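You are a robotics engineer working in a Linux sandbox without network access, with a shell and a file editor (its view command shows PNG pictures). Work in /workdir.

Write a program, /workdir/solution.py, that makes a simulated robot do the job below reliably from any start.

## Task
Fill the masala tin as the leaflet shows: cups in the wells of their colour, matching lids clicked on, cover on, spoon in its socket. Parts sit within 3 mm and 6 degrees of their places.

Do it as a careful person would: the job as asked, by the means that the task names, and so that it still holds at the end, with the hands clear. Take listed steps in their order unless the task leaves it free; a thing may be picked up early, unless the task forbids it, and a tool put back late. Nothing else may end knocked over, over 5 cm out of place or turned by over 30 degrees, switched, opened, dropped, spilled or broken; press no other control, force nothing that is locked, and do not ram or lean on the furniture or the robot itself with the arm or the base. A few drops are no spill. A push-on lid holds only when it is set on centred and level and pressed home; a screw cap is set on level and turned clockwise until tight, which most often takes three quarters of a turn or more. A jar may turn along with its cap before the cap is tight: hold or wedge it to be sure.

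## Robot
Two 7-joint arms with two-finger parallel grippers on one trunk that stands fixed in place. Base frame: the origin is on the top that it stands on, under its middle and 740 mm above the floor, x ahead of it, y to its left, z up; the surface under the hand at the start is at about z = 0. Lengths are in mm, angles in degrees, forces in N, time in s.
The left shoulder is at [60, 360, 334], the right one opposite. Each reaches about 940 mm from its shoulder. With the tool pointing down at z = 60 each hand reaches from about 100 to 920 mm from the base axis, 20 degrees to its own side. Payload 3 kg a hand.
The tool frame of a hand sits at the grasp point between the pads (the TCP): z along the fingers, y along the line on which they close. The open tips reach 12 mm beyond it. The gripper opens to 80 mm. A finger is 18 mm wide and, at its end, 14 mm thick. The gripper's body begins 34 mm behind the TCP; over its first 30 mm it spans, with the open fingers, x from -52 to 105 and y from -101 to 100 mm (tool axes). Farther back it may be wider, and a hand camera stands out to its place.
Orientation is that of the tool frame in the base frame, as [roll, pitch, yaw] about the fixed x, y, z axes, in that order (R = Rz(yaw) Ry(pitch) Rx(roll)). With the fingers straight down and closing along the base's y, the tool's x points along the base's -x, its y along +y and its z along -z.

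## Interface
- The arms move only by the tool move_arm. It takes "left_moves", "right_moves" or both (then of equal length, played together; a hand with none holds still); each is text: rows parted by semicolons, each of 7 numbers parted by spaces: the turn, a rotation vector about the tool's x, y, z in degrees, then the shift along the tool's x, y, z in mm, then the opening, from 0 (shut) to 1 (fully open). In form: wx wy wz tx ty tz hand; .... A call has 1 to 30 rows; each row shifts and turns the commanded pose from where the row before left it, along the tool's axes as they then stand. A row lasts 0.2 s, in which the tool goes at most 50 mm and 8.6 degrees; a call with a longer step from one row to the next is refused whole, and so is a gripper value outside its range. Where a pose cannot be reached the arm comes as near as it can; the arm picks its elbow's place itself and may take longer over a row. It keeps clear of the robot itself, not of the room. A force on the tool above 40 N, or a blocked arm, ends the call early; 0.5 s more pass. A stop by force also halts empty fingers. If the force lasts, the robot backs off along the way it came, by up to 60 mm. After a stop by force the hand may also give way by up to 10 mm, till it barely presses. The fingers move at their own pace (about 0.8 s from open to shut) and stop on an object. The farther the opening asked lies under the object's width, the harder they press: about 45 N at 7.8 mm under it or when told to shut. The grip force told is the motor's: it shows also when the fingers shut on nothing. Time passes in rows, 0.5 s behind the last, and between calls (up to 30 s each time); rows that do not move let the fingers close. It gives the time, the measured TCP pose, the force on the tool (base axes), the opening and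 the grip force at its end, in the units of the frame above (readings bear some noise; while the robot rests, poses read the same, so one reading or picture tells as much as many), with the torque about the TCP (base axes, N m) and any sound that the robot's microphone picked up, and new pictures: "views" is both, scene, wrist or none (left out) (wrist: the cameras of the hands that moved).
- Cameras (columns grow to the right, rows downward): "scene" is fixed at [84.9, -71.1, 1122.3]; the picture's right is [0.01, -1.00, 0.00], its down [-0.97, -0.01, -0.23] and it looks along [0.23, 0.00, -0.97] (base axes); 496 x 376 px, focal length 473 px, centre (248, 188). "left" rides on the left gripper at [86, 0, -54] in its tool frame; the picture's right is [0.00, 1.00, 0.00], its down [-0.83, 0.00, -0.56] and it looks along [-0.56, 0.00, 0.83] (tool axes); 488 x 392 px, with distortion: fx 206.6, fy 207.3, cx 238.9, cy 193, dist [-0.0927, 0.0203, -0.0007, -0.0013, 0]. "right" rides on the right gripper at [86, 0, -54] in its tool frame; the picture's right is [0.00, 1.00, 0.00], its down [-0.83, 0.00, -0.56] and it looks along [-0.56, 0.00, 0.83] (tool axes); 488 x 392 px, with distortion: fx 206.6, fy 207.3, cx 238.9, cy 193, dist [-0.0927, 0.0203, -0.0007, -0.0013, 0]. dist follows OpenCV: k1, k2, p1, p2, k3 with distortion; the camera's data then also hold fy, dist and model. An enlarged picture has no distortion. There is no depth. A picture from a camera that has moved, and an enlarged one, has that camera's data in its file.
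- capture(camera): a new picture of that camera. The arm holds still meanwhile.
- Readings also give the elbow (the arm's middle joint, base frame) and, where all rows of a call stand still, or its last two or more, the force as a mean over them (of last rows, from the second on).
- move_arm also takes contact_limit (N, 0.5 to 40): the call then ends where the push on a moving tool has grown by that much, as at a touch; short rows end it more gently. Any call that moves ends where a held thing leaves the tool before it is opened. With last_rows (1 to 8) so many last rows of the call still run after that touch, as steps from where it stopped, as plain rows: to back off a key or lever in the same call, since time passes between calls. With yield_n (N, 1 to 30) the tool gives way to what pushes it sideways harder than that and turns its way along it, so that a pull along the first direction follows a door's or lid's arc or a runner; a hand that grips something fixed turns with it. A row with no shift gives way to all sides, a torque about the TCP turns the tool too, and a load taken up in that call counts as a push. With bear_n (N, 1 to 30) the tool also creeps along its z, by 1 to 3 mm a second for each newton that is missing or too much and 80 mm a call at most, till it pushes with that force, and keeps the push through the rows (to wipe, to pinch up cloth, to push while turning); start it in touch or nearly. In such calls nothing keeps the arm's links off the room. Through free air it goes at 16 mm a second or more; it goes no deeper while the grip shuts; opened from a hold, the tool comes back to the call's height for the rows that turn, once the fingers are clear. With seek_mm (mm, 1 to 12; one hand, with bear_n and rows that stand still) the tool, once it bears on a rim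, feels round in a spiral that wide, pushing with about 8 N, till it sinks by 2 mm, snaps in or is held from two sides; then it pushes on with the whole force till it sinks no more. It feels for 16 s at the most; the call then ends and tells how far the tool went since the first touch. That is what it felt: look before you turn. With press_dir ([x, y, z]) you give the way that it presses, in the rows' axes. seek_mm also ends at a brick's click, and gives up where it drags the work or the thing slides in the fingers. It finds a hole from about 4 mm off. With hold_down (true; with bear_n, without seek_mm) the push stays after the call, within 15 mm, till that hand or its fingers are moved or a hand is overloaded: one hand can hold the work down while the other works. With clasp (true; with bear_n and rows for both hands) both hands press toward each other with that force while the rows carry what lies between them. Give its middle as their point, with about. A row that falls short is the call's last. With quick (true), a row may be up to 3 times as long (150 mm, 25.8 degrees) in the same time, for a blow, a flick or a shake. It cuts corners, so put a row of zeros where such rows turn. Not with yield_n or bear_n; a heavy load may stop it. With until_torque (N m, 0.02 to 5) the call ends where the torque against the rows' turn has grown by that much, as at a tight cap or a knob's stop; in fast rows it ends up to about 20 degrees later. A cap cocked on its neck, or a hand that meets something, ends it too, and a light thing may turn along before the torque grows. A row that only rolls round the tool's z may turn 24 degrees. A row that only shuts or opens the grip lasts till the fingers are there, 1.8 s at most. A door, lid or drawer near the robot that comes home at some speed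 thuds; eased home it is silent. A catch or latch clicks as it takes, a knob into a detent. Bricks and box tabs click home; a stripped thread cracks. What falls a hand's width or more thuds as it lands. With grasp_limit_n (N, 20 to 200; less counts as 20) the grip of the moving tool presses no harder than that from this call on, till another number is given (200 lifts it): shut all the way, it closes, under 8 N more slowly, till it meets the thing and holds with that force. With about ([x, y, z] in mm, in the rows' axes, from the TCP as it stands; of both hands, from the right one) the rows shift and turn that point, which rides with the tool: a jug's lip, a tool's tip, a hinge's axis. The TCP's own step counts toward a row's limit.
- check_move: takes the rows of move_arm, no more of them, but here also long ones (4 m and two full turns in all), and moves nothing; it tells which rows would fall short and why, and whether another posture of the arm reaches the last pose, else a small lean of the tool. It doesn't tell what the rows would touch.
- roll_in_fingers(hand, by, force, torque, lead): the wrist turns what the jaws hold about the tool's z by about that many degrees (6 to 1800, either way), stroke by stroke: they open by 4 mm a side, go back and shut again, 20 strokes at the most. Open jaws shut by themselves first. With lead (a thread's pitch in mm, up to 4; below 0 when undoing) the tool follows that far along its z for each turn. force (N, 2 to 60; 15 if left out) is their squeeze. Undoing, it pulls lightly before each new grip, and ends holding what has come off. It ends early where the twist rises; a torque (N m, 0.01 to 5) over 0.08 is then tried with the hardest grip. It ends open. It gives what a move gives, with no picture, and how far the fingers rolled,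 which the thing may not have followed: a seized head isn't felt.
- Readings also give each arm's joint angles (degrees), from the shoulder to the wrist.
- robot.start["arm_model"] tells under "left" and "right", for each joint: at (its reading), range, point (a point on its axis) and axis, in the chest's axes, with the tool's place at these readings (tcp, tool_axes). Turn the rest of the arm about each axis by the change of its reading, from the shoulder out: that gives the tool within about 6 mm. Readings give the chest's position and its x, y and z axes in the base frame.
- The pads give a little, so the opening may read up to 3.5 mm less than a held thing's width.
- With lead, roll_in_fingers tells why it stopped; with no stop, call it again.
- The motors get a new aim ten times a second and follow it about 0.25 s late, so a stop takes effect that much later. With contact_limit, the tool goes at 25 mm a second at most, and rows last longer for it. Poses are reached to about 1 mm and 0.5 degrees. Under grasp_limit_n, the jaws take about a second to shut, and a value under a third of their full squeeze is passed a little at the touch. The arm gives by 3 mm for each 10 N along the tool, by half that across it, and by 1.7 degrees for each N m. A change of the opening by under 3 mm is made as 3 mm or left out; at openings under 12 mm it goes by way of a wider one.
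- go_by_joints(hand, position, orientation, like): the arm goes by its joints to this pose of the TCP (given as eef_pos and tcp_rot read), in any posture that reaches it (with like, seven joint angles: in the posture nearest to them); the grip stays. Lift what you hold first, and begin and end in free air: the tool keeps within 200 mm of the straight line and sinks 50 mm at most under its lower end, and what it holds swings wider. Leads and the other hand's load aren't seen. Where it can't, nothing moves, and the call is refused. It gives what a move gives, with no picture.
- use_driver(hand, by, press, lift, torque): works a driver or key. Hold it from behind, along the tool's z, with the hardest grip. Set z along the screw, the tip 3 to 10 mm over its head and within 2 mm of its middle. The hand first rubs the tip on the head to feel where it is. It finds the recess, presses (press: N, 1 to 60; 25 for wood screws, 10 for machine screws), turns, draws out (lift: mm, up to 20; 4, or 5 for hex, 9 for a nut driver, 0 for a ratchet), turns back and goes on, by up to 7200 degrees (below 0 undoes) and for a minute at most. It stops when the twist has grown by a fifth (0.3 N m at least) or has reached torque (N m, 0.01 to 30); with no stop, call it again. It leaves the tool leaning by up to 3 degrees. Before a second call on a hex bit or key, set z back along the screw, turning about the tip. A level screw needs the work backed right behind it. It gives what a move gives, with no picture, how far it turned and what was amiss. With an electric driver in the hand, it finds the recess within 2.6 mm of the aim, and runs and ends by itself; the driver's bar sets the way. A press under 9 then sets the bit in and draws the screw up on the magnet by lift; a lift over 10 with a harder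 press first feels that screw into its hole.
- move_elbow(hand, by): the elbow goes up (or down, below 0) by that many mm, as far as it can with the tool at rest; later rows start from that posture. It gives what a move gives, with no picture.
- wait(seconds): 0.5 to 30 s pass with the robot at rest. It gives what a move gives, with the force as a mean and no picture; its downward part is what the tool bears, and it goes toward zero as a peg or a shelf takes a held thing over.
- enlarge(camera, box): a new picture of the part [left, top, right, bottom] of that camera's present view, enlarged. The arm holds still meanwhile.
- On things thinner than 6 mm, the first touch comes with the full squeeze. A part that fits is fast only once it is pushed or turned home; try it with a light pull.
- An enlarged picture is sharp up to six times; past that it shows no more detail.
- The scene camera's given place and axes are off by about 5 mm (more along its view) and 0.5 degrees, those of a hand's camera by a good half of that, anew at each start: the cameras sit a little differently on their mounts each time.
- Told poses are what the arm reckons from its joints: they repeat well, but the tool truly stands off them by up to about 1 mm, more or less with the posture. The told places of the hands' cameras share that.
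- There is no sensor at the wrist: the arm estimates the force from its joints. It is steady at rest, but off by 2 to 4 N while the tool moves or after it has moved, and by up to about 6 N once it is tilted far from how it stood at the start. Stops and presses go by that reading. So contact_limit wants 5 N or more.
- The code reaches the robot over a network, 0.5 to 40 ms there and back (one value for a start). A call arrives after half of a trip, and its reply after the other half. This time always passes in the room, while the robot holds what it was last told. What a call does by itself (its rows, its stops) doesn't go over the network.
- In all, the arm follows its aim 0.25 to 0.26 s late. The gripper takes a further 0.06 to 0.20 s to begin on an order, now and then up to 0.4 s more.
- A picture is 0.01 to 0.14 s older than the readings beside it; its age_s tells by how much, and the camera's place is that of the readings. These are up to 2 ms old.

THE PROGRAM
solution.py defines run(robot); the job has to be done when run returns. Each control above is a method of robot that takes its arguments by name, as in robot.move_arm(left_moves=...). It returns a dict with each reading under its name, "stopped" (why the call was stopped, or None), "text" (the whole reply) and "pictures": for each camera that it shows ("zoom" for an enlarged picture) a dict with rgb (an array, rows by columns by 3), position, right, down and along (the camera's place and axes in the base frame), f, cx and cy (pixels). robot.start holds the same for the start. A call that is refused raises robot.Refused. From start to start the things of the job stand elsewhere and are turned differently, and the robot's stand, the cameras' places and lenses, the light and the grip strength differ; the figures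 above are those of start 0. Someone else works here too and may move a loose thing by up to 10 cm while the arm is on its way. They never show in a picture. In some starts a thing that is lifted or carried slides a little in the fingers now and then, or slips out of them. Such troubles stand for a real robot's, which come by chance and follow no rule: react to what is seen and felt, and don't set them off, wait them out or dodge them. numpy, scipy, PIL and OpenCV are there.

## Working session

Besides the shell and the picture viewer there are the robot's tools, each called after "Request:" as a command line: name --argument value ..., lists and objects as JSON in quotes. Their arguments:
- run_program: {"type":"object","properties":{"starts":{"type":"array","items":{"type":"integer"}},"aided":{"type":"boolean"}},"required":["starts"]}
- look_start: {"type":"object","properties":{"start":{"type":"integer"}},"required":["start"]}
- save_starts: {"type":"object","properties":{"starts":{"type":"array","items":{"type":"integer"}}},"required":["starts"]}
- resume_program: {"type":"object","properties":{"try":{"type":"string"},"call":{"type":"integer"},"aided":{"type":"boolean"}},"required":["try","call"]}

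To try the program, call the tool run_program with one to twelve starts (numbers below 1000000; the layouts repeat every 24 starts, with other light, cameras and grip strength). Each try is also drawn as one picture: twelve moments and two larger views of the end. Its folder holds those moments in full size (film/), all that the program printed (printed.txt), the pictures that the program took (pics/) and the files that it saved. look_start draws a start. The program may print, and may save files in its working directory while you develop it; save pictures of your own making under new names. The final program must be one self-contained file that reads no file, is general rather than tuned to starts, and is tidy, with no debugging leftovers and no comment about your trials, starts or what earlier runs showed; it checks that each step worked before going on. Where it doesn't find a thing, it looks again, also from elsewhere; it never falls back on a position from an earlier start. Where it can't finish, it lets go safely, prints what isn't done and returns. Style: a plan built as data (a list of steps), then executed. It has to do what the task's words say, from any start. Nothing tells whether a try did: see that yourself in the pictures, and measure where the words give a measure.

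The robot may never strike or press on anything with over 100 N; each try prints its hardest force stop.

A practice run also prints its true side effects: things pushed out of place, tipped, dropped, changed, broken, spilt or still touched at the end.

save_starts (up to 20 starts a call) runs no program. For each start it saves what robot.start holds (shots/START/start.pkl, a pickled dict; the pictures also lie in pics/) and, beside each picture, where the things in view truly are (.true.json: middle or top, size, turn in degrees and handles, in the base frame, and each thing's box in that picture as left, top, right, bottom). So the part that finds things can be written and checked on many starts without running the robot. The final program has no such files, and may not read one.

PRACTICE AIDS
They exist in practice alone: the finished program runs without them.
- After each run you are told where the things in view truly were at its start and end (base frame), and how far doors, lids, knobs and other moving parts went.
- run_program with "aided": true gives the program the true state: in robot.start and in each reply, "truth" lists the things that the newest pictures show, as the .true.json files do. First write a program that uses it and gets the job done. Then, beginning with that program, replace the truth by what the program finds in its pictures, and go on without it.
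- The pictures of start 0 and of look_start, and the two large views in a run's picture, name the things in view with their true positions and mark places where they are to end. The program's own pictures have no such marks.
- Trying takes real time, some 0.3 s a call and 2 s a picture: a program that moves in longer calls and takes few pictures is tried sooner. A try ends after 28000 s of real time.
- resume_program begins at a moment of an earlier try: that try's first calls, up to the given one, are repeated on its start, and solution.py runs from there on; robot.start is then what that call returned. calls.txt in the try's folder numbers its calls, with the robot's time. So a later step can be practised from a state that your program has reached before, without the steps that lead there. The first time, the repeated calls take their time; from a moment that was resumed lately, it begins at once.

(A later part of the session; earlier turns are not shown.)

```bash
cd /workdir && cat src/50_view.py src/55_chart.py
```

```text
# ------------------------------------------------------- pictures and outlines

CLEAR_EDGE = 0.05                    # a step in tone that stands out of the grain


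class View:
    """One picture of a hand's camera: where points fall in it, what hides them, and its edges."""

    def __init__(self, picture, arm, spheres):
        self.arm, self.spheres = arm, spheres
        self.size = np.array(picture["rgb"].shape[1::-1])
        self.told = np.array(picture["position"], float)
        self.axes = np.array([picture["right"], picture["down"], picture["along"]], float)
        self.focal = np.array([picture["f"], picture.get("fy", picture["f"])])
        self.centre = np.array([picture["cx"], picture["cy"]]) - 0.5
        self.lens = picture.get("dist", np.zeros(5))
        # Tones are logarithms of the colours, so that an edge is as strong in the shade as in the light.
        self.tone = np.log(cv2.GaussianBlur(picture["rgb"].astype(np.float32), (0, 0), 0.7) + 18)
        self.cast, self.tensors = np.zeros(3), {}

    @property
    def eye(self):
        return self.told + self.arm.mount @ self.axes

    def project(self, points):
        """Pixels of points; those that the lens doesn't take in fall far outside the picture."""
        local = (points - self.eye) @ self.axes.T
        depth = np.maximum(local[..., 2], 1e-3)
        x, y = local[..., 0] / depth, local[..., 1] / depth
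        k1, k2, p1, p2, _ = self.lens
        r2 = x * x + y * y
        gain = 1 + r2 * (k1 + k2 * r2)
        pixels = np.stack([x * gain + 2 * p1 * x * y + p2 * (r2 + 2 * x * x),
                           y * gain + 2 * p2 * x * y + p1 * (r2 + 2 * y * y)], -1) * self.focal + self.centre
        return np.where(r2[..., None] < 3.5, pixels, -1e3)

    def normals(self, points, tangents):
        """Pixels of an outline's points, and the outline's normals there."""
        pixels = self.project(points)
        along = self.project(points + 0.1 * tangents) - pixels
        return pixels, along[..., ::-1] * (1, -1) / (length(along)[..., None] + 1e-9)

    def scale(self, point):
        """Pixels to the mm at this point."""
        return self.focal[0] / length(point - self.eye)

    def sees(self, points, tubes=(), leaflet=None):
        """Which points lie in the picture, hidden neither by the robot nor by tubes (x, y, bore, radius, bottom, top)."""
        pixels, rays = self.project(points), self.eye - points
        clear = np.all((pixels > 2) & (pixels < self.size - 3), -1)
        towards = self.eye - self.spheres[:, :3]
        share = np.clip(rays @ towards.T / (rays * rays).sum(-1)[..., None], 0, 1)
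        missed = (towards * towards).sum(1) - share * (2 * rays @ towards.T - share * (rays * rays).sum(-1)[..., None])
        clear &= np.all(missed > self.spheres[:, 3] ** 2, -1)
        for x, y, bore, radius, bottom, top in tubes:
            low, high = (np.clip((z - points[..., 2]) / rays[..., 2], 0, 1)[..., None] for z in (bottom + 0.5, top - 0.5))
            first, last = (points[..., :2] - (x, y) + share * rays[..., :2] for share in (low, high))
            span = last - first
            nearest = first + span * np.clip(-(first * span).sum(-1) / ((span * span).sum(-1) + 1e-9), 0, 1)[..., None]
            clear &= ((low == high)[..., 0] | (length(nearest) > radius - 0.7)
                      | (np.maximum(length(first), length(last)) < bore + 0.7))
        if leaflet is not None:
            for share in np.linspace(0, 0.7, 15):
                clear &= leaflet.gap(at_height(points + share * rays, 0)) > 8
        return clear

    def edginess(self, pixels, normals, blur):
        """How clearly an edge runs across these normals, from -1 (it runs along them) to 1."""
        if blur not in self.tensors:
            self.tensors[blur] = edge_field(self.tone, blur)
        field = sample(self.tensors[blur], pixels)
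        return field[..., 0] * (normals[..., 0] ** 2 - normals[..., 1] ** 2) + field[..., 1] * 2 * normals.prod(-1)

    def nearest_edges(self, pixels, normals, reach):
        """How many pixels along each normal the likeliest edge lies, and how much to make of it."""
        steps = np.arange(-int(2 * reach) - 2, int(2 * reach) + 3) / 2
        profiles = sample(self.tone, pixels[:, None] + steps[:, None] * normals[:, None])
        slopes, steps = length(profiles[:, 4:] - profiles[:, :-4]), steps[2:-2]
        peaks = np.zeros_like(slopes)
        peaks[:, 1:-1] = slopes[:, 1:-1] * (slopes[:, 1:-1] >= np.maximum(slopes[:, 2:], slopes[:, :-2]))
        peaks = peaks ** 2 / (peaks ** 2 + (3 * CLEAR_EDGE) ** 2) * (1 - (steps / (reach + 0.5)) ** 2) ** 2
        return steps[peaks.argmax(1)], peaks.max(1)

    def tones(self, points, tubes=(), leaflet=None):
        """The tones at those of the points that it sees."""
        points = points[self.sees(points, tubes, leaflet)]
        return sample(self.tone, self.project(points)) if len(points) else np.zeros((0, 3))

    def balance(self, tubes, leaflet):
        """Take the camera's cast and exposure out of the tones, by what the bare table looks like."""
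        table = at_height(np.array(list(product(range(100, 600, 15), range(-600, 600, 15)))), 0)
        tones = self.tones(table[length(table - self.eye) < 2.5 * self.eye[2]], tubes, leaflet)
        self.cast = np.median(tones if len(tones) > 20 else self.tone.reshape(-1, 3), 0)
        self.tone -= self.cast


def sample(image, pixels):
    flat = pixels.reshape(-1, pixels.shape[-2], 2).astype(np.float32)
    return cv2.remap(image, flat, None, cv2.INTER_LINEAR, borderMode=cv2.BORDER_REPLICATE).reshape(*pixels.shape[:-1], -1)


def edge_field(tone, blur):
    """Edges as vectors at twice their normal's angle: near 1 long where they are clear, near 0 in grain."""
    smooth = cv2.GaussianBlur(tone, (0, 0), blur)
    gx, gy = (cv2.Sobel(smooth, -1, *order, scale=blur / 8) for order in ((1, 0), (0, 1)))
    xx, yy, xy = (gx * gx).sum(-1), (gy * gy).sum(-1), (gx * gy).sum(-1)
    return np.dstack([xx - yy, 2 * xy]) / (xx + yy + CLEAR_EDGE ** 2)[..., None]


def circle(radius, z, centre=(0, 0), spacing=3.0):
    """Points (with their tangents beside them) round a level circle."""
    angles = np.linspace(0, 360, max(12, int(2 * np.pi * radius / spacing)), endpoint=False)
    return np.hstack([at_height(radius * unit(angles) + centre, z), at_height(unit(angles + 90), 0)])


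def line(first, last, spacing=3.0):
    first, last = np.array(first, float), np.array(last, float)
    points = np.linspace(first, last, int(length(last - first) / spacing) + 2)
    return np.hstack([points, np.broadcast_to((last - first) / length(last - first), points.shape)])


def flanks(radius, first, last, eye):
    """The two edges of a rod between these points, as seen from the eye."""
    first, last = np.array(first, float), np.array(last, float)
    axis = (last - first) / length(last - first)
    towards = eye - first - (eye - first) @ axis * axis
    if length(towards) < 1.3 * radius:
        return np.zeros((0, 6))
    near, towards = radius / length(towards), towards / length(towards)
    offsets = [radius * (near * towards + side * np.sqrt(1 - near ** 2) * np.cross(axis, towards)) for side in (-1, 1)]
    return np.vstack([line(first + offset, last + offset) for offset in offsets])


def halves(radius, z, eye, centre=(0, 0), spacing=3.0):
    """The part of a level circle that faces the eye, and the part that faces away."""
    points = circle(radius, z, centre, spacing)
    near = ((eye[:2] - points[:, :2]) * (points[:, :2] - centre)).sum(1) > 0
    return points[near], points[~near]


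def outline_of(kind, eye):
    """The edges of a kind of thing that show from an eye at this point, both in the thing's axes."""
    if kind == "cup":
        parts = [flanks(CUP_RADIUS, (0, 0, 3), (0, 0, CUP_HEIGHT - 3), eye), *halves(CUP_RADIUS - 0.2, 0.3, eye)[:1 + (eye[2] < -10)]]
        parts += ([circle(CUP_LIP, CUP_HEIGHT), circle(CUP_LIP - 1.5, CUP_HEIGHT - 1.3, spacing=5)] if eye[2] > CUP_HEIGHT + 10
                  else [halves(CUP_RADIUS - 0.5, CUP_HEIGHT, eye)[0]])
    elif kind == "lid" and eye[2] < 0:
        parts = [circle(LID_RADIUS, LID_PLUG), circle(PLUG_RADIUS - 1, 0), halves(PLUG_RADIUS, LID_PLUG, eye)[0]]
    elif kind == "lid":
        top = circle(LID_RADIUS, LID_TOP)
        parts = [top[top[:, :2] @ unit(bearing(eye)) > -0.88 * LID_RADIUS], halves(LID_RADIUS - 0.2, LID_PLUG, eye, spacing=2)[0],
                 halves(LID_KNOB, LID_HEIGHT - 0.2, eye, spacing=2)[1], halves(LID_KNOB, LID_HEIGHT - 1.5, eye, spacing=2)[0]]
    elif kind == "cover":
        parts = [circle(COVER_WINDOW, COVER_TOP + 0.2, spacing=6), circle(COVER_RADIUS - 1.2, COVER_TOP - 0.3, spacing=6),
                 halves(COVER_KNOB - 0.5, COVER_HEIGHT - 0.5, eye)[1]]
    elif kind == "spoon":
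        bowl = circle(1, 0, spacing=0.25) * (BOWL_LENGTH / 2, BOWL_WIDTH / 2, 1, BOWL_LENGTH, BOWL_WIDTH, 1)
        bowl[:, 3:] /= length(bowl[:, 3:])[:, None]
        parts = [flanks(np.interp(along + 5, *TAPER), (along, 0, 0), (along + 9, 0, 0), eye) for along in range(-38, 23, 12)]
        end = circle(HANDLE_RADIUS - 0.3, HANDLE_END + 0.3, spacing=2)[:, [2, 0, 1, 5, 3, 4]]
        parts += [end[end[:, 1:3] @ unit(bearing(eye[1:])) * np.sign(eye[0] - HANDLE_END) > 1.5],
                  bowl[bowl[:, 0] > -0.45 * BOWL_LENGTH] + (BOWL_MIDDLE, 0, BOWL_RIM, 0, 0, 0)]
    elif kind == "socket":
        parts = [circle(radius, SOCKET_TOP, (SOCKET_ARM, 0), 2) for radius in (SOCKET_RADIUS, SOCKET_BORE)]
    elif kind == "closed tin":
        parts = [outline_of("tin", eye), outline_of("cover", eye - (0, 0, TIN_LEDGE)) + (0, 0, TIN_LEDGE, 0, 0, 0)]
    else:
        parts = [outline_of("socket", eye)] + [circle(radius, RIM_TOP, spacing=6) for radius in (RIM_RADIUS, RIM_BORE)]
        parts += [circle(WELL_RADIUS, WELL_TOP, centre, 4) for centre in WELLS]
        parts += [halves(LABEL_RADIUS, WELL_FLOOR + 0.5, eye, centre, 4)[1] for centre in WELLS]
    return np.vstack(parts)


def patches_of(thing, eye):
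    """Patches (points in the thing's axes) whose colour tells the thing, each with the tone that it should have."""
    if thing.kind == "lid":
        return [(np.vstack([ring(radius, LID_TOP * (eye[2] > 0), 16) for radius in (15, 20)]), PAINTS[thing.spice][0])]
    if thing.kind == "cup":
        wall = np.vstack([ring(CUP_RADIUS, z, 24) for z in (14, 22, 30, 36)])
        facing = (wall[:, :2] * (eye - wall)[:, :2]).sum(1) > 0.2 * CUP_RADIUS * length(eye - wall)
        bottom = np.vstack([ring(radius, 0, 10) for radius in (5, 11)])
        mouth = bottom + (0, 0, CUP_HEIGHT)
        return list(zip((bottom[bottom[:, 2] - 0.8 * length(eye[:2]) > eye[2]], wall[facing], mouth[mouth[:, 2] + 30 < eye[2]]), PAINTS[thing.spice]))
    if thing.kind == "spoon":
        return [(line((-35, y, z), (25, y, z))[:, :3], tone) for y, z, tone in ((0, 4, WOOD), (-20, -6, 0), (20, -6, 0))]
    return []


def tone_gap(seen, expected):
    """How unlike two tones are; light and shade count for little."""
    gap = np.asarray(seen) - expected
    return length(gap - 0.7 * gap.mean(-1, keepdims=True))


def placed(outline, axes, origin):
    """An outline's points and tangents in the base frame, for one frame of a thing or a batch of them."""
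    axes = np.swapaxes(axes, -1, -2)
    return outline[:, :3] @ axes + origin[..., None, :], outline[:, 3:] @ axes


class Sight:
    """The edges of a thing at about this place that some views should show, and their fit to the pictures."""

    def __init__(self, views, kind, place, tubes=(), leaflet=None):
        self.kind, self.place, self.parts, self.share = kind, np.array(place, float), [], 0.0
        self.hiding = tubes, leaflet
        axes, origin = self.frame(self.place)
        for view in views:
            outline = outline_of(kind, (view.eye - origin) @ axes)
            points = placed(outline, axes, origin)[0]
            shown = view.sees(points, tubes, leaflet)
            self.share = max(self.share, shown.mean())
            if shown.sum() > 8:
                self.parts.append((view, outline[shown], view.scale(points[shown].mean(0))))
        self.lever = np.r_[1, 1, 1, 2 * [np.radians(np.sqrt(outline[:, :3].var(0).sum()))]]

    def frame(self, places):
        """The thing's axes and origin at these places."""
        return thing_axes(places), places[..., :3]

    def match(self, places, step=0.0):
        """How well the edges lie on the pictures' at these places (which are step mm apart), up to 1."""
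        total, count = np.zeros(places.shape[:-1]), 0
        for view, outline, scale in self.parts:
            blur = 2 ** (np.round(2 * np.log2(max(1, 0.6 * step * scale))) / 2)
            outline = outline[::1 + len(outline) // 90] if step else outline
            total += view.edginess(*view.normals(*placed(outline, *self.frame(places))), blur).sum(-1)
            count += len(outline)
        return total / max(count, 1)

    @property
    def score(self):
        return float(self.match(self.place))

    def misfit(self, thing):
        """How far the colours here are from the thing's."""
        (axes, origin), gaps = self.frame(self.place), []
        for patch in zip(*[patches_of(thing, (view.eye - origin) @ axes) for view, _, _ in self.parts]):
            tones = np.vstack([view.tones(origin + points @ axes.T, *self.hiding)
                               for (view, _, _), (points, _) in zip(self.parts, patch)])
            if len(tones) > 4:
                gaps.append(tone_gap(np.median(tones, 0), patch[0][1]))
        return max(gaps, default=1.0 if thing.spice else 0.0)

    def search(self, span):
        """Go to the best place within this span of each of its five numbers, from coarse to fine."""
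        span = np.array(span, float)
        extents = (2 * span * self.lever)[span > 0]
        step = max(1.5, (extents.prod() / 2500) ** (1 / len(extents)))
        counts = 2 * np.ceil(span * self.lever / step).astype(int) + 1
        places = self.place + np.array(list(product(*map(np.linspace, -span, span, counts))))
        around = np.array(list(product(*[(-1, 0, 1) if free else (0,) for free in span]))) / self.lever
        while True:
            places = places[np.argsort(-self.match(places, step))[:600 // len(around) // 4 + 4]]
            if step <= 1.5:
                self.place = places[0]
                return self
            step /= 2
            places = (places[:, None] + step * around).reshape(-1, 5)

    def refine(self, spread):
        """Pull the edges onto those near them; spread tells how far each number of the place may be off."""
        guess, spread = self.place, np.array(spread, float)
        for reach in (2.2, 1.6, 1.2, 0.9, 0.7, 0.6):
            stiffness, pull = np.eye(5), (guess - self.place) / (spread + 1e-9)
            for view, outline, scale in self.parts:
                pixels, normals = view.normals(*placed(outline, *self.frame(self.place)))
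                offsets, weights = view.nearest_edges(pixels, normals, max(reach * scale, 1.5))
                nudged = view.project(placed(outline, *self.frame(self.place + 0.05 * np.eye(5)))[0])
                rates = ((nudged - pixels) * normals).sum(-1).T / (0.05 * scale) * spread
                weighted = rates.T * weights * min(scale, 2.5) ** 2 / 2
                stiffness, pull = stiffness + weighted @ rates, pull + weighted @ offsets / scale
            self.place = self.place + np.linalg.solve(stiffness, pull) * spread
        return self


class Slant(Sight):
    """A Sight of a round thing that may lean any way: its numbers are the middle of its top and two angles of lean."""
    flip = (1, 1, 1)

    def frame(self, places):
        leans = at_height(places[..., 3:], 0)
        axes = Rotation.from_rotvec(leans.reshape(-1, 3), degrees=True).as_matrix().reshape(*leans.shape, 3) * self.flip
        return axes, places[..., :3] - KINDS[self.kind].top * axes[..., 2]

    def settled(self, views, span, spread):
        """The best fit within this span, with the edges that show from there."""
        return type(self)(views, self.kind, copy(self).search(span).place, *self.hiding).refine(spread)

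    def reversed(self, views):
        """The best fit of the same shape with its ends swapped."""
        (axes, origin), kind = self.frame(self.place), KINDS[self.kind]
        top = origin + (2 * kind.waist - kind.top) * axes[:, 2]
        return Flipped(views, self.kind, np.r_[top, self.place[3:]], *self.hiding).settled(views, (5, 5, 5, 6, 6), (4, 4, 4, 10, 10))

    @property
    def resting(self):
        """The thing's place in the usual terms."""
        axes, origin = self.frame(self.place)
        slant = np.degrees(np.arccos(axes[2, 2]))
        return np.r_[origin, bearing(axes[:2, 2]), slant] if slant else np.r_[origin[:2], origin[2] * (origin[2] > 3), 0, 0]


class Flipped(Slant):
    """A Slant of a thing that is upside down when it doesn't lean."""
    flip = (1, -1, -1)


# ------------------------------------------------------ the table from above

CELL = 2.0
CHART = np.stack(np.meshgrid(np.arange(-60, 740, CELL), np.arange(-700, 700, CELL), indexing="ij"), -1)
STEEPEST = 1.9                       # how far out a camera is heeded, for each mm of its height


def stamp(points, values):
    """A kernel with these values at these points (mm from its middle)."""
    reach = int(np.abs(points).max() / CELL) + 3
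    kernel = np.zeros((2 * reach + 1, 2 * reach + 1), np.float32)
    np.add.at(kernel, tuple(np.rint(points / CELL).astype(int).T + reach), values)
    return cv2.GaussianBlur(kernel, (0, 0), 0.5)


def correlate(image, points, values):
    return cv2.filter2D(image, -1, stamp(points, values), borderType=cv2.BORDER_CONSTANT)


def likeness(image, points, values):
    """How closely the image follows these values at these points from each cell, up to 1."""
    values = (values - values.mean()) / values.std()
    mean, square, common = (correlate(*pair) / len(points) for pair in (
        (image, points, 1), (image ** 2, points, 1), (image, points, values)))
    return common / np.sqrt(np.maximum(square - mean ** 2, 0) + 0.015 ** 2)


class Chart:
    """What some views show together on level planes; an edge that lies in a plane falls on the same cells in all."""

    def __init__(self, views, tubes=(), leaflet=None):
        self.views, self.tubes, self.leaflet = views, tubes, leaflet
        self.levels = {}

    def layers(self, z):
        """For each view, its tones on this plane and where it sees the plane."""
        coarse = at_height(CHART[2::5, 2::5], z)
        for view in self.views:
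            seen = length(coarse[..., :2] - view.eye[:2]) < STEEPEST * (view.eye[2] - z)
            seen[seen] = view.sees(coarse[seen], self.tubes, self.leaflet)
            seen = cv2.resize(seen.astype(np.float32), None, fx=5, fy=5) > 0.7
            pixels = np.zeros(CHART.shape, np.float32)
            near = maximum_filter(seen, 9)
            pixels[near] = view.project(at_height(CHART[near], z))
            yield sample(view.tone, pixels), seen

    def level(self, z):
        """The views' mean edge field on this plane, and where any of them sees it."""
        if z not in self.levels:
            total, count = np.zeros(CHART.shape, np.float32), np.zeros(CHART.shape[:2], np.float32)
            for tones, seen in self.layers(z):
                total += edge_field(tones, 1.0) * seen[..., None]
                count += seen
            self.levels[z] = total / np.maximum(count, 1)[..., None], np.minimum(count, 1)
        return self.levels[z]

    def bareness(self):
        """1 where some view shows the bare table's colour, -1 where none does, 0 where none looks."""
        bare = np.full(CHART.shape[:2], -1, np.float32)
        for tones, seen in self.layers(0):
            tinge = length(tones - tones.mean(-1, keepdims=True))
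            bare = np.where(seen, np.maximum(bare, np.exp(-(tinge / 0.15) ** 2)), bare)
        return np.where(bare < 0, 0, 2 * bare - 1).astype(np.float32)

    def warmth(self, z):
        """How much redder and less blue each cell is than those round it; wood stands out of the table by that."""
        total, count = np.zeros((2, *CHART.shape[:2]), np.float32)
        for tones, seen in self.layers(z):
            warmth, seen = tones[..., 0] - tones[..., 2], seen.astype(np.float32)
            round_it = cv2.blur(warmth * seen, (41, 41)) / (cv2.blur(seen, (41, 41)) + 1e-6)
            total += np.clip(warmth - round_it, -0.2, 0.2) * seen
            count += seen
        return total / np.maximum(count, 1)

    def tint(self, z, tone):
        """How nearly the cells round each have this tone in all the views, up to 1."""
        total, count = np.zeros((2, *CHART.shape[:2]), np.float32)
        for tones, seen in self.layers(z):
            total += np.exp(-(tone_gap(tones, tone) / 0.35) ** 2) * seen
            count += seen
        return cv2.GaussianBlur(total / np.maximum(count, 2), (0, 0), 12 / CELL)

    def scores(self, edges, heading):
        """How well level edges match when they are laid at each cell."""
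        points, tangents = placed(edges, thing_axes(np.array([0, 0, 0, heading, 0.0])), np.zeros(3))
        total = seen = 0
        for z in np.unique(edges[:, 2]):
            field, shown = self.level(z)
            at = points[edges[:, 2] == z, :2]
            angles = 2 * (bearing(tangents[edges[:, 2] == z]) + 90)
            total += correlate(field[..., 1], at, unit(angles)[:, 1]) - correlate(field[..., 0], at, unit(angles)[:, 0])
            seen += correlate(shown, at, 1)
        return total / np.maximum(seen, 0.7 * len(edges))


def peaks(scores, headings, least, most):
    """The places at which scores(heading) is highest, the best first."""
    best, facing = np.zeros((2, *CHART.shape[:2]))
    for heading in headings:
        score = scores(heading)
        facing[score > best] = heading
        best = np.maximum(best, score)
    cells = map(tuple, np.argwhere((best == maximum_filter(best, 13)) & (best > least)))
    return [np.r_[CHART[cell], 0, facing[cell], 0] for cell in sorted(cells, key=lambda cell: -best[cell])[:most]]
```

```bash
cd /workdir && cat src/60_eyes.py
```

```text
# ------------------------------------------------------------- finding things

# Level edges by which each kind of thing is first picked out on a chart.
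MARKS = {
    "tin": np.vstack([circle((RIM_RADIUS + RIM_BORE) / 2, RIM_TOP, spacing=1), circle(WELL_RADIUS, WELL_TOP, spacing=0.5)]),
    "cover": np.vstack([circle(radius, COVER_TOP, spacing=1) for radius in (COVER_WINDOW, COVER_RADIUS - 1)]),
    "cup": circle(CUP_LIP, CUP_HEIGHT, spacing=1),
    "lid": np.vstack([circle(LID_RADIUS, LID_TOP - 2, spacing=1), circle(LID_KNOB, LID_HEIGHT, spacing=1)]),
}
MARKS["closed tin"] = MARKS["cover"] + (0, 0, TIN_LEDGE, 0, 0, 0)
# The spoon is picked out by its shape: a patch of points round it, and which of them lie on it.
SPOON_PATCH = np.array(list(product(np.arange(HANDLE_END - 13, BOWL_END + 13, CELL), np.arange(-21, 22, CELL))))
SPOON_SHAPE = 1.0 * ((np.abs(SPOON_PATCH[:, 1]) < np.interp(SPOON_PATCH[:, 0], *TAPER, left=0, right=0))
                     | (length((SPOON_PATCH - (BOWL_MIDDLE, 0)) / (BOWL_LENGTH, BOWL_WIDTH)) < 0.5))
SURE, DOUBTFUL, GONE = 0.45, 0.35, 0.25      # for a Sight's score
OFF_COLOUR, OTHER_COLOUR = 0.36, 0.6      # for its misfit, on the bare table and among reflections


class Eyes:
    """Takes pictures with the hands' cameras, and keeps the bench up to date from them."""

    def __init__(self, arms, bench):
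        self.arms, self.bench = arms, bench

    def look(self, arm, box=None):
        reply = arm.call("capture", camera=arm.side) if box is None else arm.call("enlarge", camera=arm.side, box=box)
        picture = reply["pictures"][arm.side if box is None else "zoom"]
        pads = [(x, side * (arm.width / 2 + y), z, 6) for side, x, y, z in product((-1, 1), (-5, 5), (6, 13), (7.5, 0, -7))]
        hand = np.vstack([hand_spheres(arm.width), pads])
        hand[:, :3] = hand[:, :3] @ arm.axes.T + arm.measured[:3]
        spheres = [POST_FOOT, POST_POLE, hand]
        for each in self.arms:
            links, grip = each.chain.spheres(each.joints[None], each.width)
            spheres += [links[0]] if each is arm else [links[0], grip[0]]
        spheres = np.vstack(spheres)
        view = View(picture, arm, spheres[length(spheres[:, :3] - picture["position"]) > spheres[:, 3] + 15])
        for each in self.arms:
            if each.held:
                each.held.place = each.hold.place(each.measured)
        if box is None:
            view.balance(self.bench.tubes(), None)
        return view

    def look_closely(self, arm, point, zoom=2.2):
        """A picture, and an enlarged one about this point."""
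        wide = self.look(arm)
        half = wide.size / (2 * zoom)
        middle = np.clip(wide.project(point), half, wide.size - half)
        close = self.look(arm, [int(edge) for edge in np.r_[middle - half, middle + half]])
        close.tone -= wide.cast
        return [wide, close]

    def shape(self, thing):
        return "closed tin" if thing.kind == "tin" and self.bench.things["cover"].home else thing.kind

    def sight(self, views, thing, place=None, shape=None):
        place = thing.place if place is None else place
        bench = self.bench.with_tin(place) if thing.kind == "tin" else self.bench
        return Sight(views, shape or self.shape(thing), place, bench.tubes(bench.things[thing.name]), bench.leaflet)

    def find_leaflet(self, views):
        """It hides a strip of the table as wide as itself."""
        bare, half = Chart(views).bareness(), LEAFLET_WIDTH / 2
        points = np.array(list(product(np.arange(-half - 29, half + 30, CELL), np.arange(-59, 30, CELL))))
        hidden = (np.abs(points[:, 0]) < half) & (points[:, 1] < 0)
        weights = np.where(hidden, -0.5 / hidden.sum(), 0.5 / (~hidden).sum())
        found = peaks(lambda heading: correlate(bare, points @ [unit(heading), unit(heading + 90)], weights),
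                      np.arange(60, 120, 1.5), 0.5, 1)
        if not found:
            raise Trouble("the leaflet wasn't seen")
        self.bench.leaflet = Leaflet(found[0][:2], found[0][3], half + 8)

    def candidates(self, views, thing, most, z=0):
        """Sights of what may be a thing of this kind standing at this height, away from the known things."""
        chart, spoon = Chart(views, self.bench.tubes(thing), self.bench.leaflet), thing.kind == "spoon"
        if spoon:
            warmth = chart.warmth(z + HANDLE_RADIUS)
            places = peaks(lambda heading: likeness(warmth, SPOON_PATCH @ [unit(heading), unit(heading + 90)], SPOON_SHAPE),
                           range(0, 360, 8), 0.6, most)
        else:
            places = peaks(lambda heading: chart.scores(MARKS[self.shape(thing)] + (0, 0, z, 0, 0, 0), heading),
                           (0 if thing.place is None else thing.place[3],), 0.25, most)
        for place in places:
            sight = self.sight(views, thing, raised(place, z + HANDLE_RADIUS * spoon))
            turn = {"spoon": 8, "tin": 30}.get(thing.kind, 0)
            sight = self.sight(views, thing, sight.search((7, 7, 0, turn, 0)).place).refine((5, 5, 0, turn, 0))
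            if sight.share > 0.55 and sight.score > (DOUBTFUL if spoon else SURE) and self.is_free(thing, sight.place):
                yield sight

    def is_free(self, thing, place):
        """No thing that is known takes up this place."""
        x, y, _, radius, _ = np.array(Thing(thing.kind, place=place).columns()).T
        return not any(np.any(np.hypot(x - there[0], y - there[1]) < radius + there[3] - 12)
                       for other in self.bench.trusted(thing) for there in other.columns() if there[4] > place[2] + 8)

    def find(self, views, kinds=("cover", "tin", "cup", "lid", "spoon")):
        """Give each lost thing that these views show its place; tells whether none is lost any more."""
        for kind in kinds:
            lost = [thing for thing in self.bench.lost() if thing.kind == kind]
            if not lost:
                continue
            sights = list(self.candidates(views, lost[0], len(lost) + 9))
            misfits = np.array([[sight.misfit(thing) for sight in sights] for thing in lost])
            for i, j in zip(*linear_sum_assignment(np.minimum(misfits, 0.6) - [sight.score for sight in sights])):
                if misfits[i, j] < OFF_COLOUR:
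                    self.bench.put(lost[i], sights[j].place)
        return not self.bench.lost()

    def guesses(self, views, thing):
        """Where a fallen thing may be: where its level edges show at some height; for a cup on its side, its colour."""
        hiding, top = (self.bench.tubes(thing), self.bench.leaflet), KINDS[thing.kind].top
        chart = Chart(views, *hiding)
        upright = [raised(place, z + top) for z in range(0, 64, 9) for place in
                   peaks(lambda heading: chart.scores(MARKS[thing.kind] + (0, 0, z, 0, 0, 0), heading), (0,), 0.12, 12)]
        lying = [np.r_[place[:2] + top / 2 * unit(heading), z, 85 * unit(heading + 90)]
                 for z in (CUP_RADIUS, CUP_RADIUS + 12) if thing.kind == "cup"
                 for place in peaks(lambda heading: chart.tint(z + 10, PAINTS[thing.spice][0]), (0,), 0.2, 4)
                 for heading in range(0, 360, 30)]
        for places, most in ((upright, 6), (lying, 5)):
            slants = [Slant(views, thing.kind, place, *hiding) for place in places if self.is_likely(thing, place)]
            chosen = []
            for slant in sorted(slants, key=lambda slant: slant.misfit(thing) - slant.match(slant.place, 6)):
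                if len(chosen) < most and all(length((slant.place - other)[:3]) > 14 for other in chosen):
                    chosen.append(slant.place)
                    yield slant

    def is_likely(self, thing, top):
        """A fallen thing with its top here would be near where it fell, and wouldn't be just another one."""
        others = [raised(other.place, KINDS[other.kind].top) for other in self.bench.trusted(thing) if other.kind == thing.kind]
        return length((top - thing.place)[:2]) < 260 and all(length((top - other)[:3] * (1, 1, 0.6)) > 14 for other in others)

    def is_possible(self, thing, place):
        """At this place a round thing would be sunk neither in the table nor in another thing."""
        kind, axis = KINDS[thing.kind], thing_axes(place)[:, 2]
        lowest = place[2] + min(0, kind.top * axis[2]) - kind.columns[0][2] * length(axis[:2])
        waist = place[:3] + kind.waist * axis
        return lowest > -7 and not any(bore <= length(waist[:2] - (x, y)) < radius - 5 and waist[2] < top - 3
                                       for x, y, bore, radius, _, top in self.bench.tubes(thing))

    def find_fallen(self, views, thing):
        """Look for a round thing that may lie askew or on others; tells whether it was found."""
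        fits = []
        for guess in self.guesses(views, thing):
            fit = guess.settled(views, (9, 9, 8, 25, 25), (4, 4, 4, 10, 10))
            if length(fit.place[3:]) < 15:
                level = Slant(views, thing.kind, fit.place * (1, 1, 1, 0, 0), *guess.hiding)
                level = level.settled(views, (4, 4, 6, 0, 0), (3, 3, 3, 0, 0))
                fit = level if level.score > fit.score - 0.04 else fit
            else:
                fit = max(fit, fit.settled(views, (6, 6, 6, 18, 18), (4, 4, 4, 10, 10)), key=lambda fit: fit.score)
            fits += [fit, fit.reversed(views)] if thing.spice and fit.score > DOUBTFUL else [fit]
        fits = [fit for fit in fits if fit.share > 0.5 and fit.score > SURE and fit.misfit(thing) < OTHER_COLOUR
                and self.is_likely(thing, fit.place) and self.is_possible(thing, fit.resting)]
        if fits:        # of two that fit alike, the nearer and more upright one
            self.bench.put(thing, max(fits, key=lambda fit: fit.score - fit.misfit(thing) / 4
                                      - (fit.resting[4] + length((fit.place - thing.place)[:2])) / 3000).resting)
        return bool(fits)

    def calibrate(self, views):
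        """Seen from several sides the tin has to stand in one place, which tells how the cameras are mounted."""
        tin = self.bench.tin
        sights = {view: self.sight([view], tin).search((9, 9, 9, 4, 0)).refine((10, 10, 10, 5, 0)) for view in views}
        good = [view for view in views if sights[view].score > DOUBTFUL]
        while len(good) >= 3:
            # The unknowns are each camera's shift, which is drawn toward zero, and the tin's x and y.
            rates = np.vstack([np.hstack([-view.axes.T * (view.arm is arm) for arm in self.arms] + [np.eye(3, 2)]) for view in good])
            seen = np.hstack([sights[view].place[:3] for view in good])
            solution = np.linalg.lstsq(np.vstack([rates, 0.1 * np.eye(6, 8)]), np.r_[seen, np.zeros(6)], rcond=None)[0]
            errors = length((rates @ solution - seen).reshape(-1, 3))
            if errors.max() < 2.5:
                for arm, shift in zip(self.arms, solution[:6].reshape(2, 3)):
                    arm.mount = arm.mount + shift
                self.bench.put(tin, np.r_[solution[6:], 0, np.median([sights[view].place[3] for view in good]), 0])
                return
            del good[errors.argmax()]
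        tin.lost = True
        raise Trouble("the tin isn't where it was")

    def find_socket(self, views):
        """The wells repeat every sixth of a turn; the socket tells which way the tin faces."""
        tin = self.bench.tin
        self.bench.put(tin, max(turned(tin.place, tin.place[3] + np.arange(0, 360, 60)),
                                key=lambda place: self.sight(views, tin, place, "socket").search((3, 3, 0, 0, 0)).score))

    def read_wells(self, views):
        """Tell each spice's well by the colour of its label."""
        tin, label = self.bench.tin.place, np.vstack([ring(radius, WELL_FLOOR, 12) for radius in (8, 14)])
        tones = [np.median(np.vstack([view.tones(tin[:3] + (label + (*well, 0)) @ thing_axes(tin).T) for view in views]), 0)
                 for well in WELLS]
        gaps = [[tone_gap(tone, paints[0]) for tone in tones] for paints in PAINTS.values()]
        self.bench.wells = dict(zip(PAINTS, WELLS[linear_sum_assignment(gaps)[1]]))

    def confirm(self, views, thing, span=8):
        """Look for a thing about where it should be, and note its exact place; tells whether it is there."""
        turn = {"spoon": 8, "tin": 4}.get(thing.kind, 0)
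        sight = self.sight(views, thing).search((span, span, 0, turn, 0)).refine((5, 5, 0, turn, 0))
        thing.lost = sight.score < (DOUBTFUL if turn else SURE) or sight.misfit(thing) > OTHER_COLOUR
        if thing.kind == "spoon":
            reverse = sight.place + (*(BOWL_END + HANDLE_END) * unit(sight.place[3]), 0, 180, 0)
            thing.lost |= self.sight(views, thing, reverse).search((span, span, 0, turn, 0)).score > sight.score
        if not thing.lost:
            self.bench.put(thing, sight.place)
        return not thing.lost

    def review(self, views, target):
        """Make sure of a thing that is to be taken, and of the loose things in plain view round it."""
        self.confirm(views, target)
        eye = views[0].eye
        for thing in self.bench.known(target):
            sight, away = self.sight(views, thing), length(thing.place[:2] - eye[:2])
            if thing.home or away > 350:
                continue
            if thing.kind in ("tin", "cover"):
                thing.lost |= sight.share > 0.3 and sight.search((8, 8, 0, 0, 0)).score < GONE
            elif length((thing.place - target.place)[:2]) < 170 and away < 1.2 * eye[2] and sight.share > 0.85:
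                self.confirm(views, thing)
        if self.bench.lost():
            raise Trouble(f"not where it was: {', '.join(thing.name for thing in self.bench.lost())}")

    def in_hand(self, views, arm, may_slide=True):
        """See how the thing sits in the fingers: as it was taken, unless it has clearly slid down."""
        thing = arm.held
        sight = Sight(views, thing.kind, thing.place).search((3, 3, 0, 0, 0)).refine((2.5, 2.5, 0.7, 0, 0.7))
        if may_slide:
            slid = Sight(views, thing.kind, raised(thing.place, -9)).search((8, 8, 13, 0, 14))
            slid = Sight(views, thing.kind, slid.place).refine((3, 3, 3, 0, 4))
            sight = slid if slid.score > sight.score + 0.1 else sight
        if sight.score < GONE:
            raise Trouble(f"the {thing.name} sits badly in the fingers")
        thing.place = sight.place
        arm.hold = arm.hold.between(thing.place, arm.measured)
```

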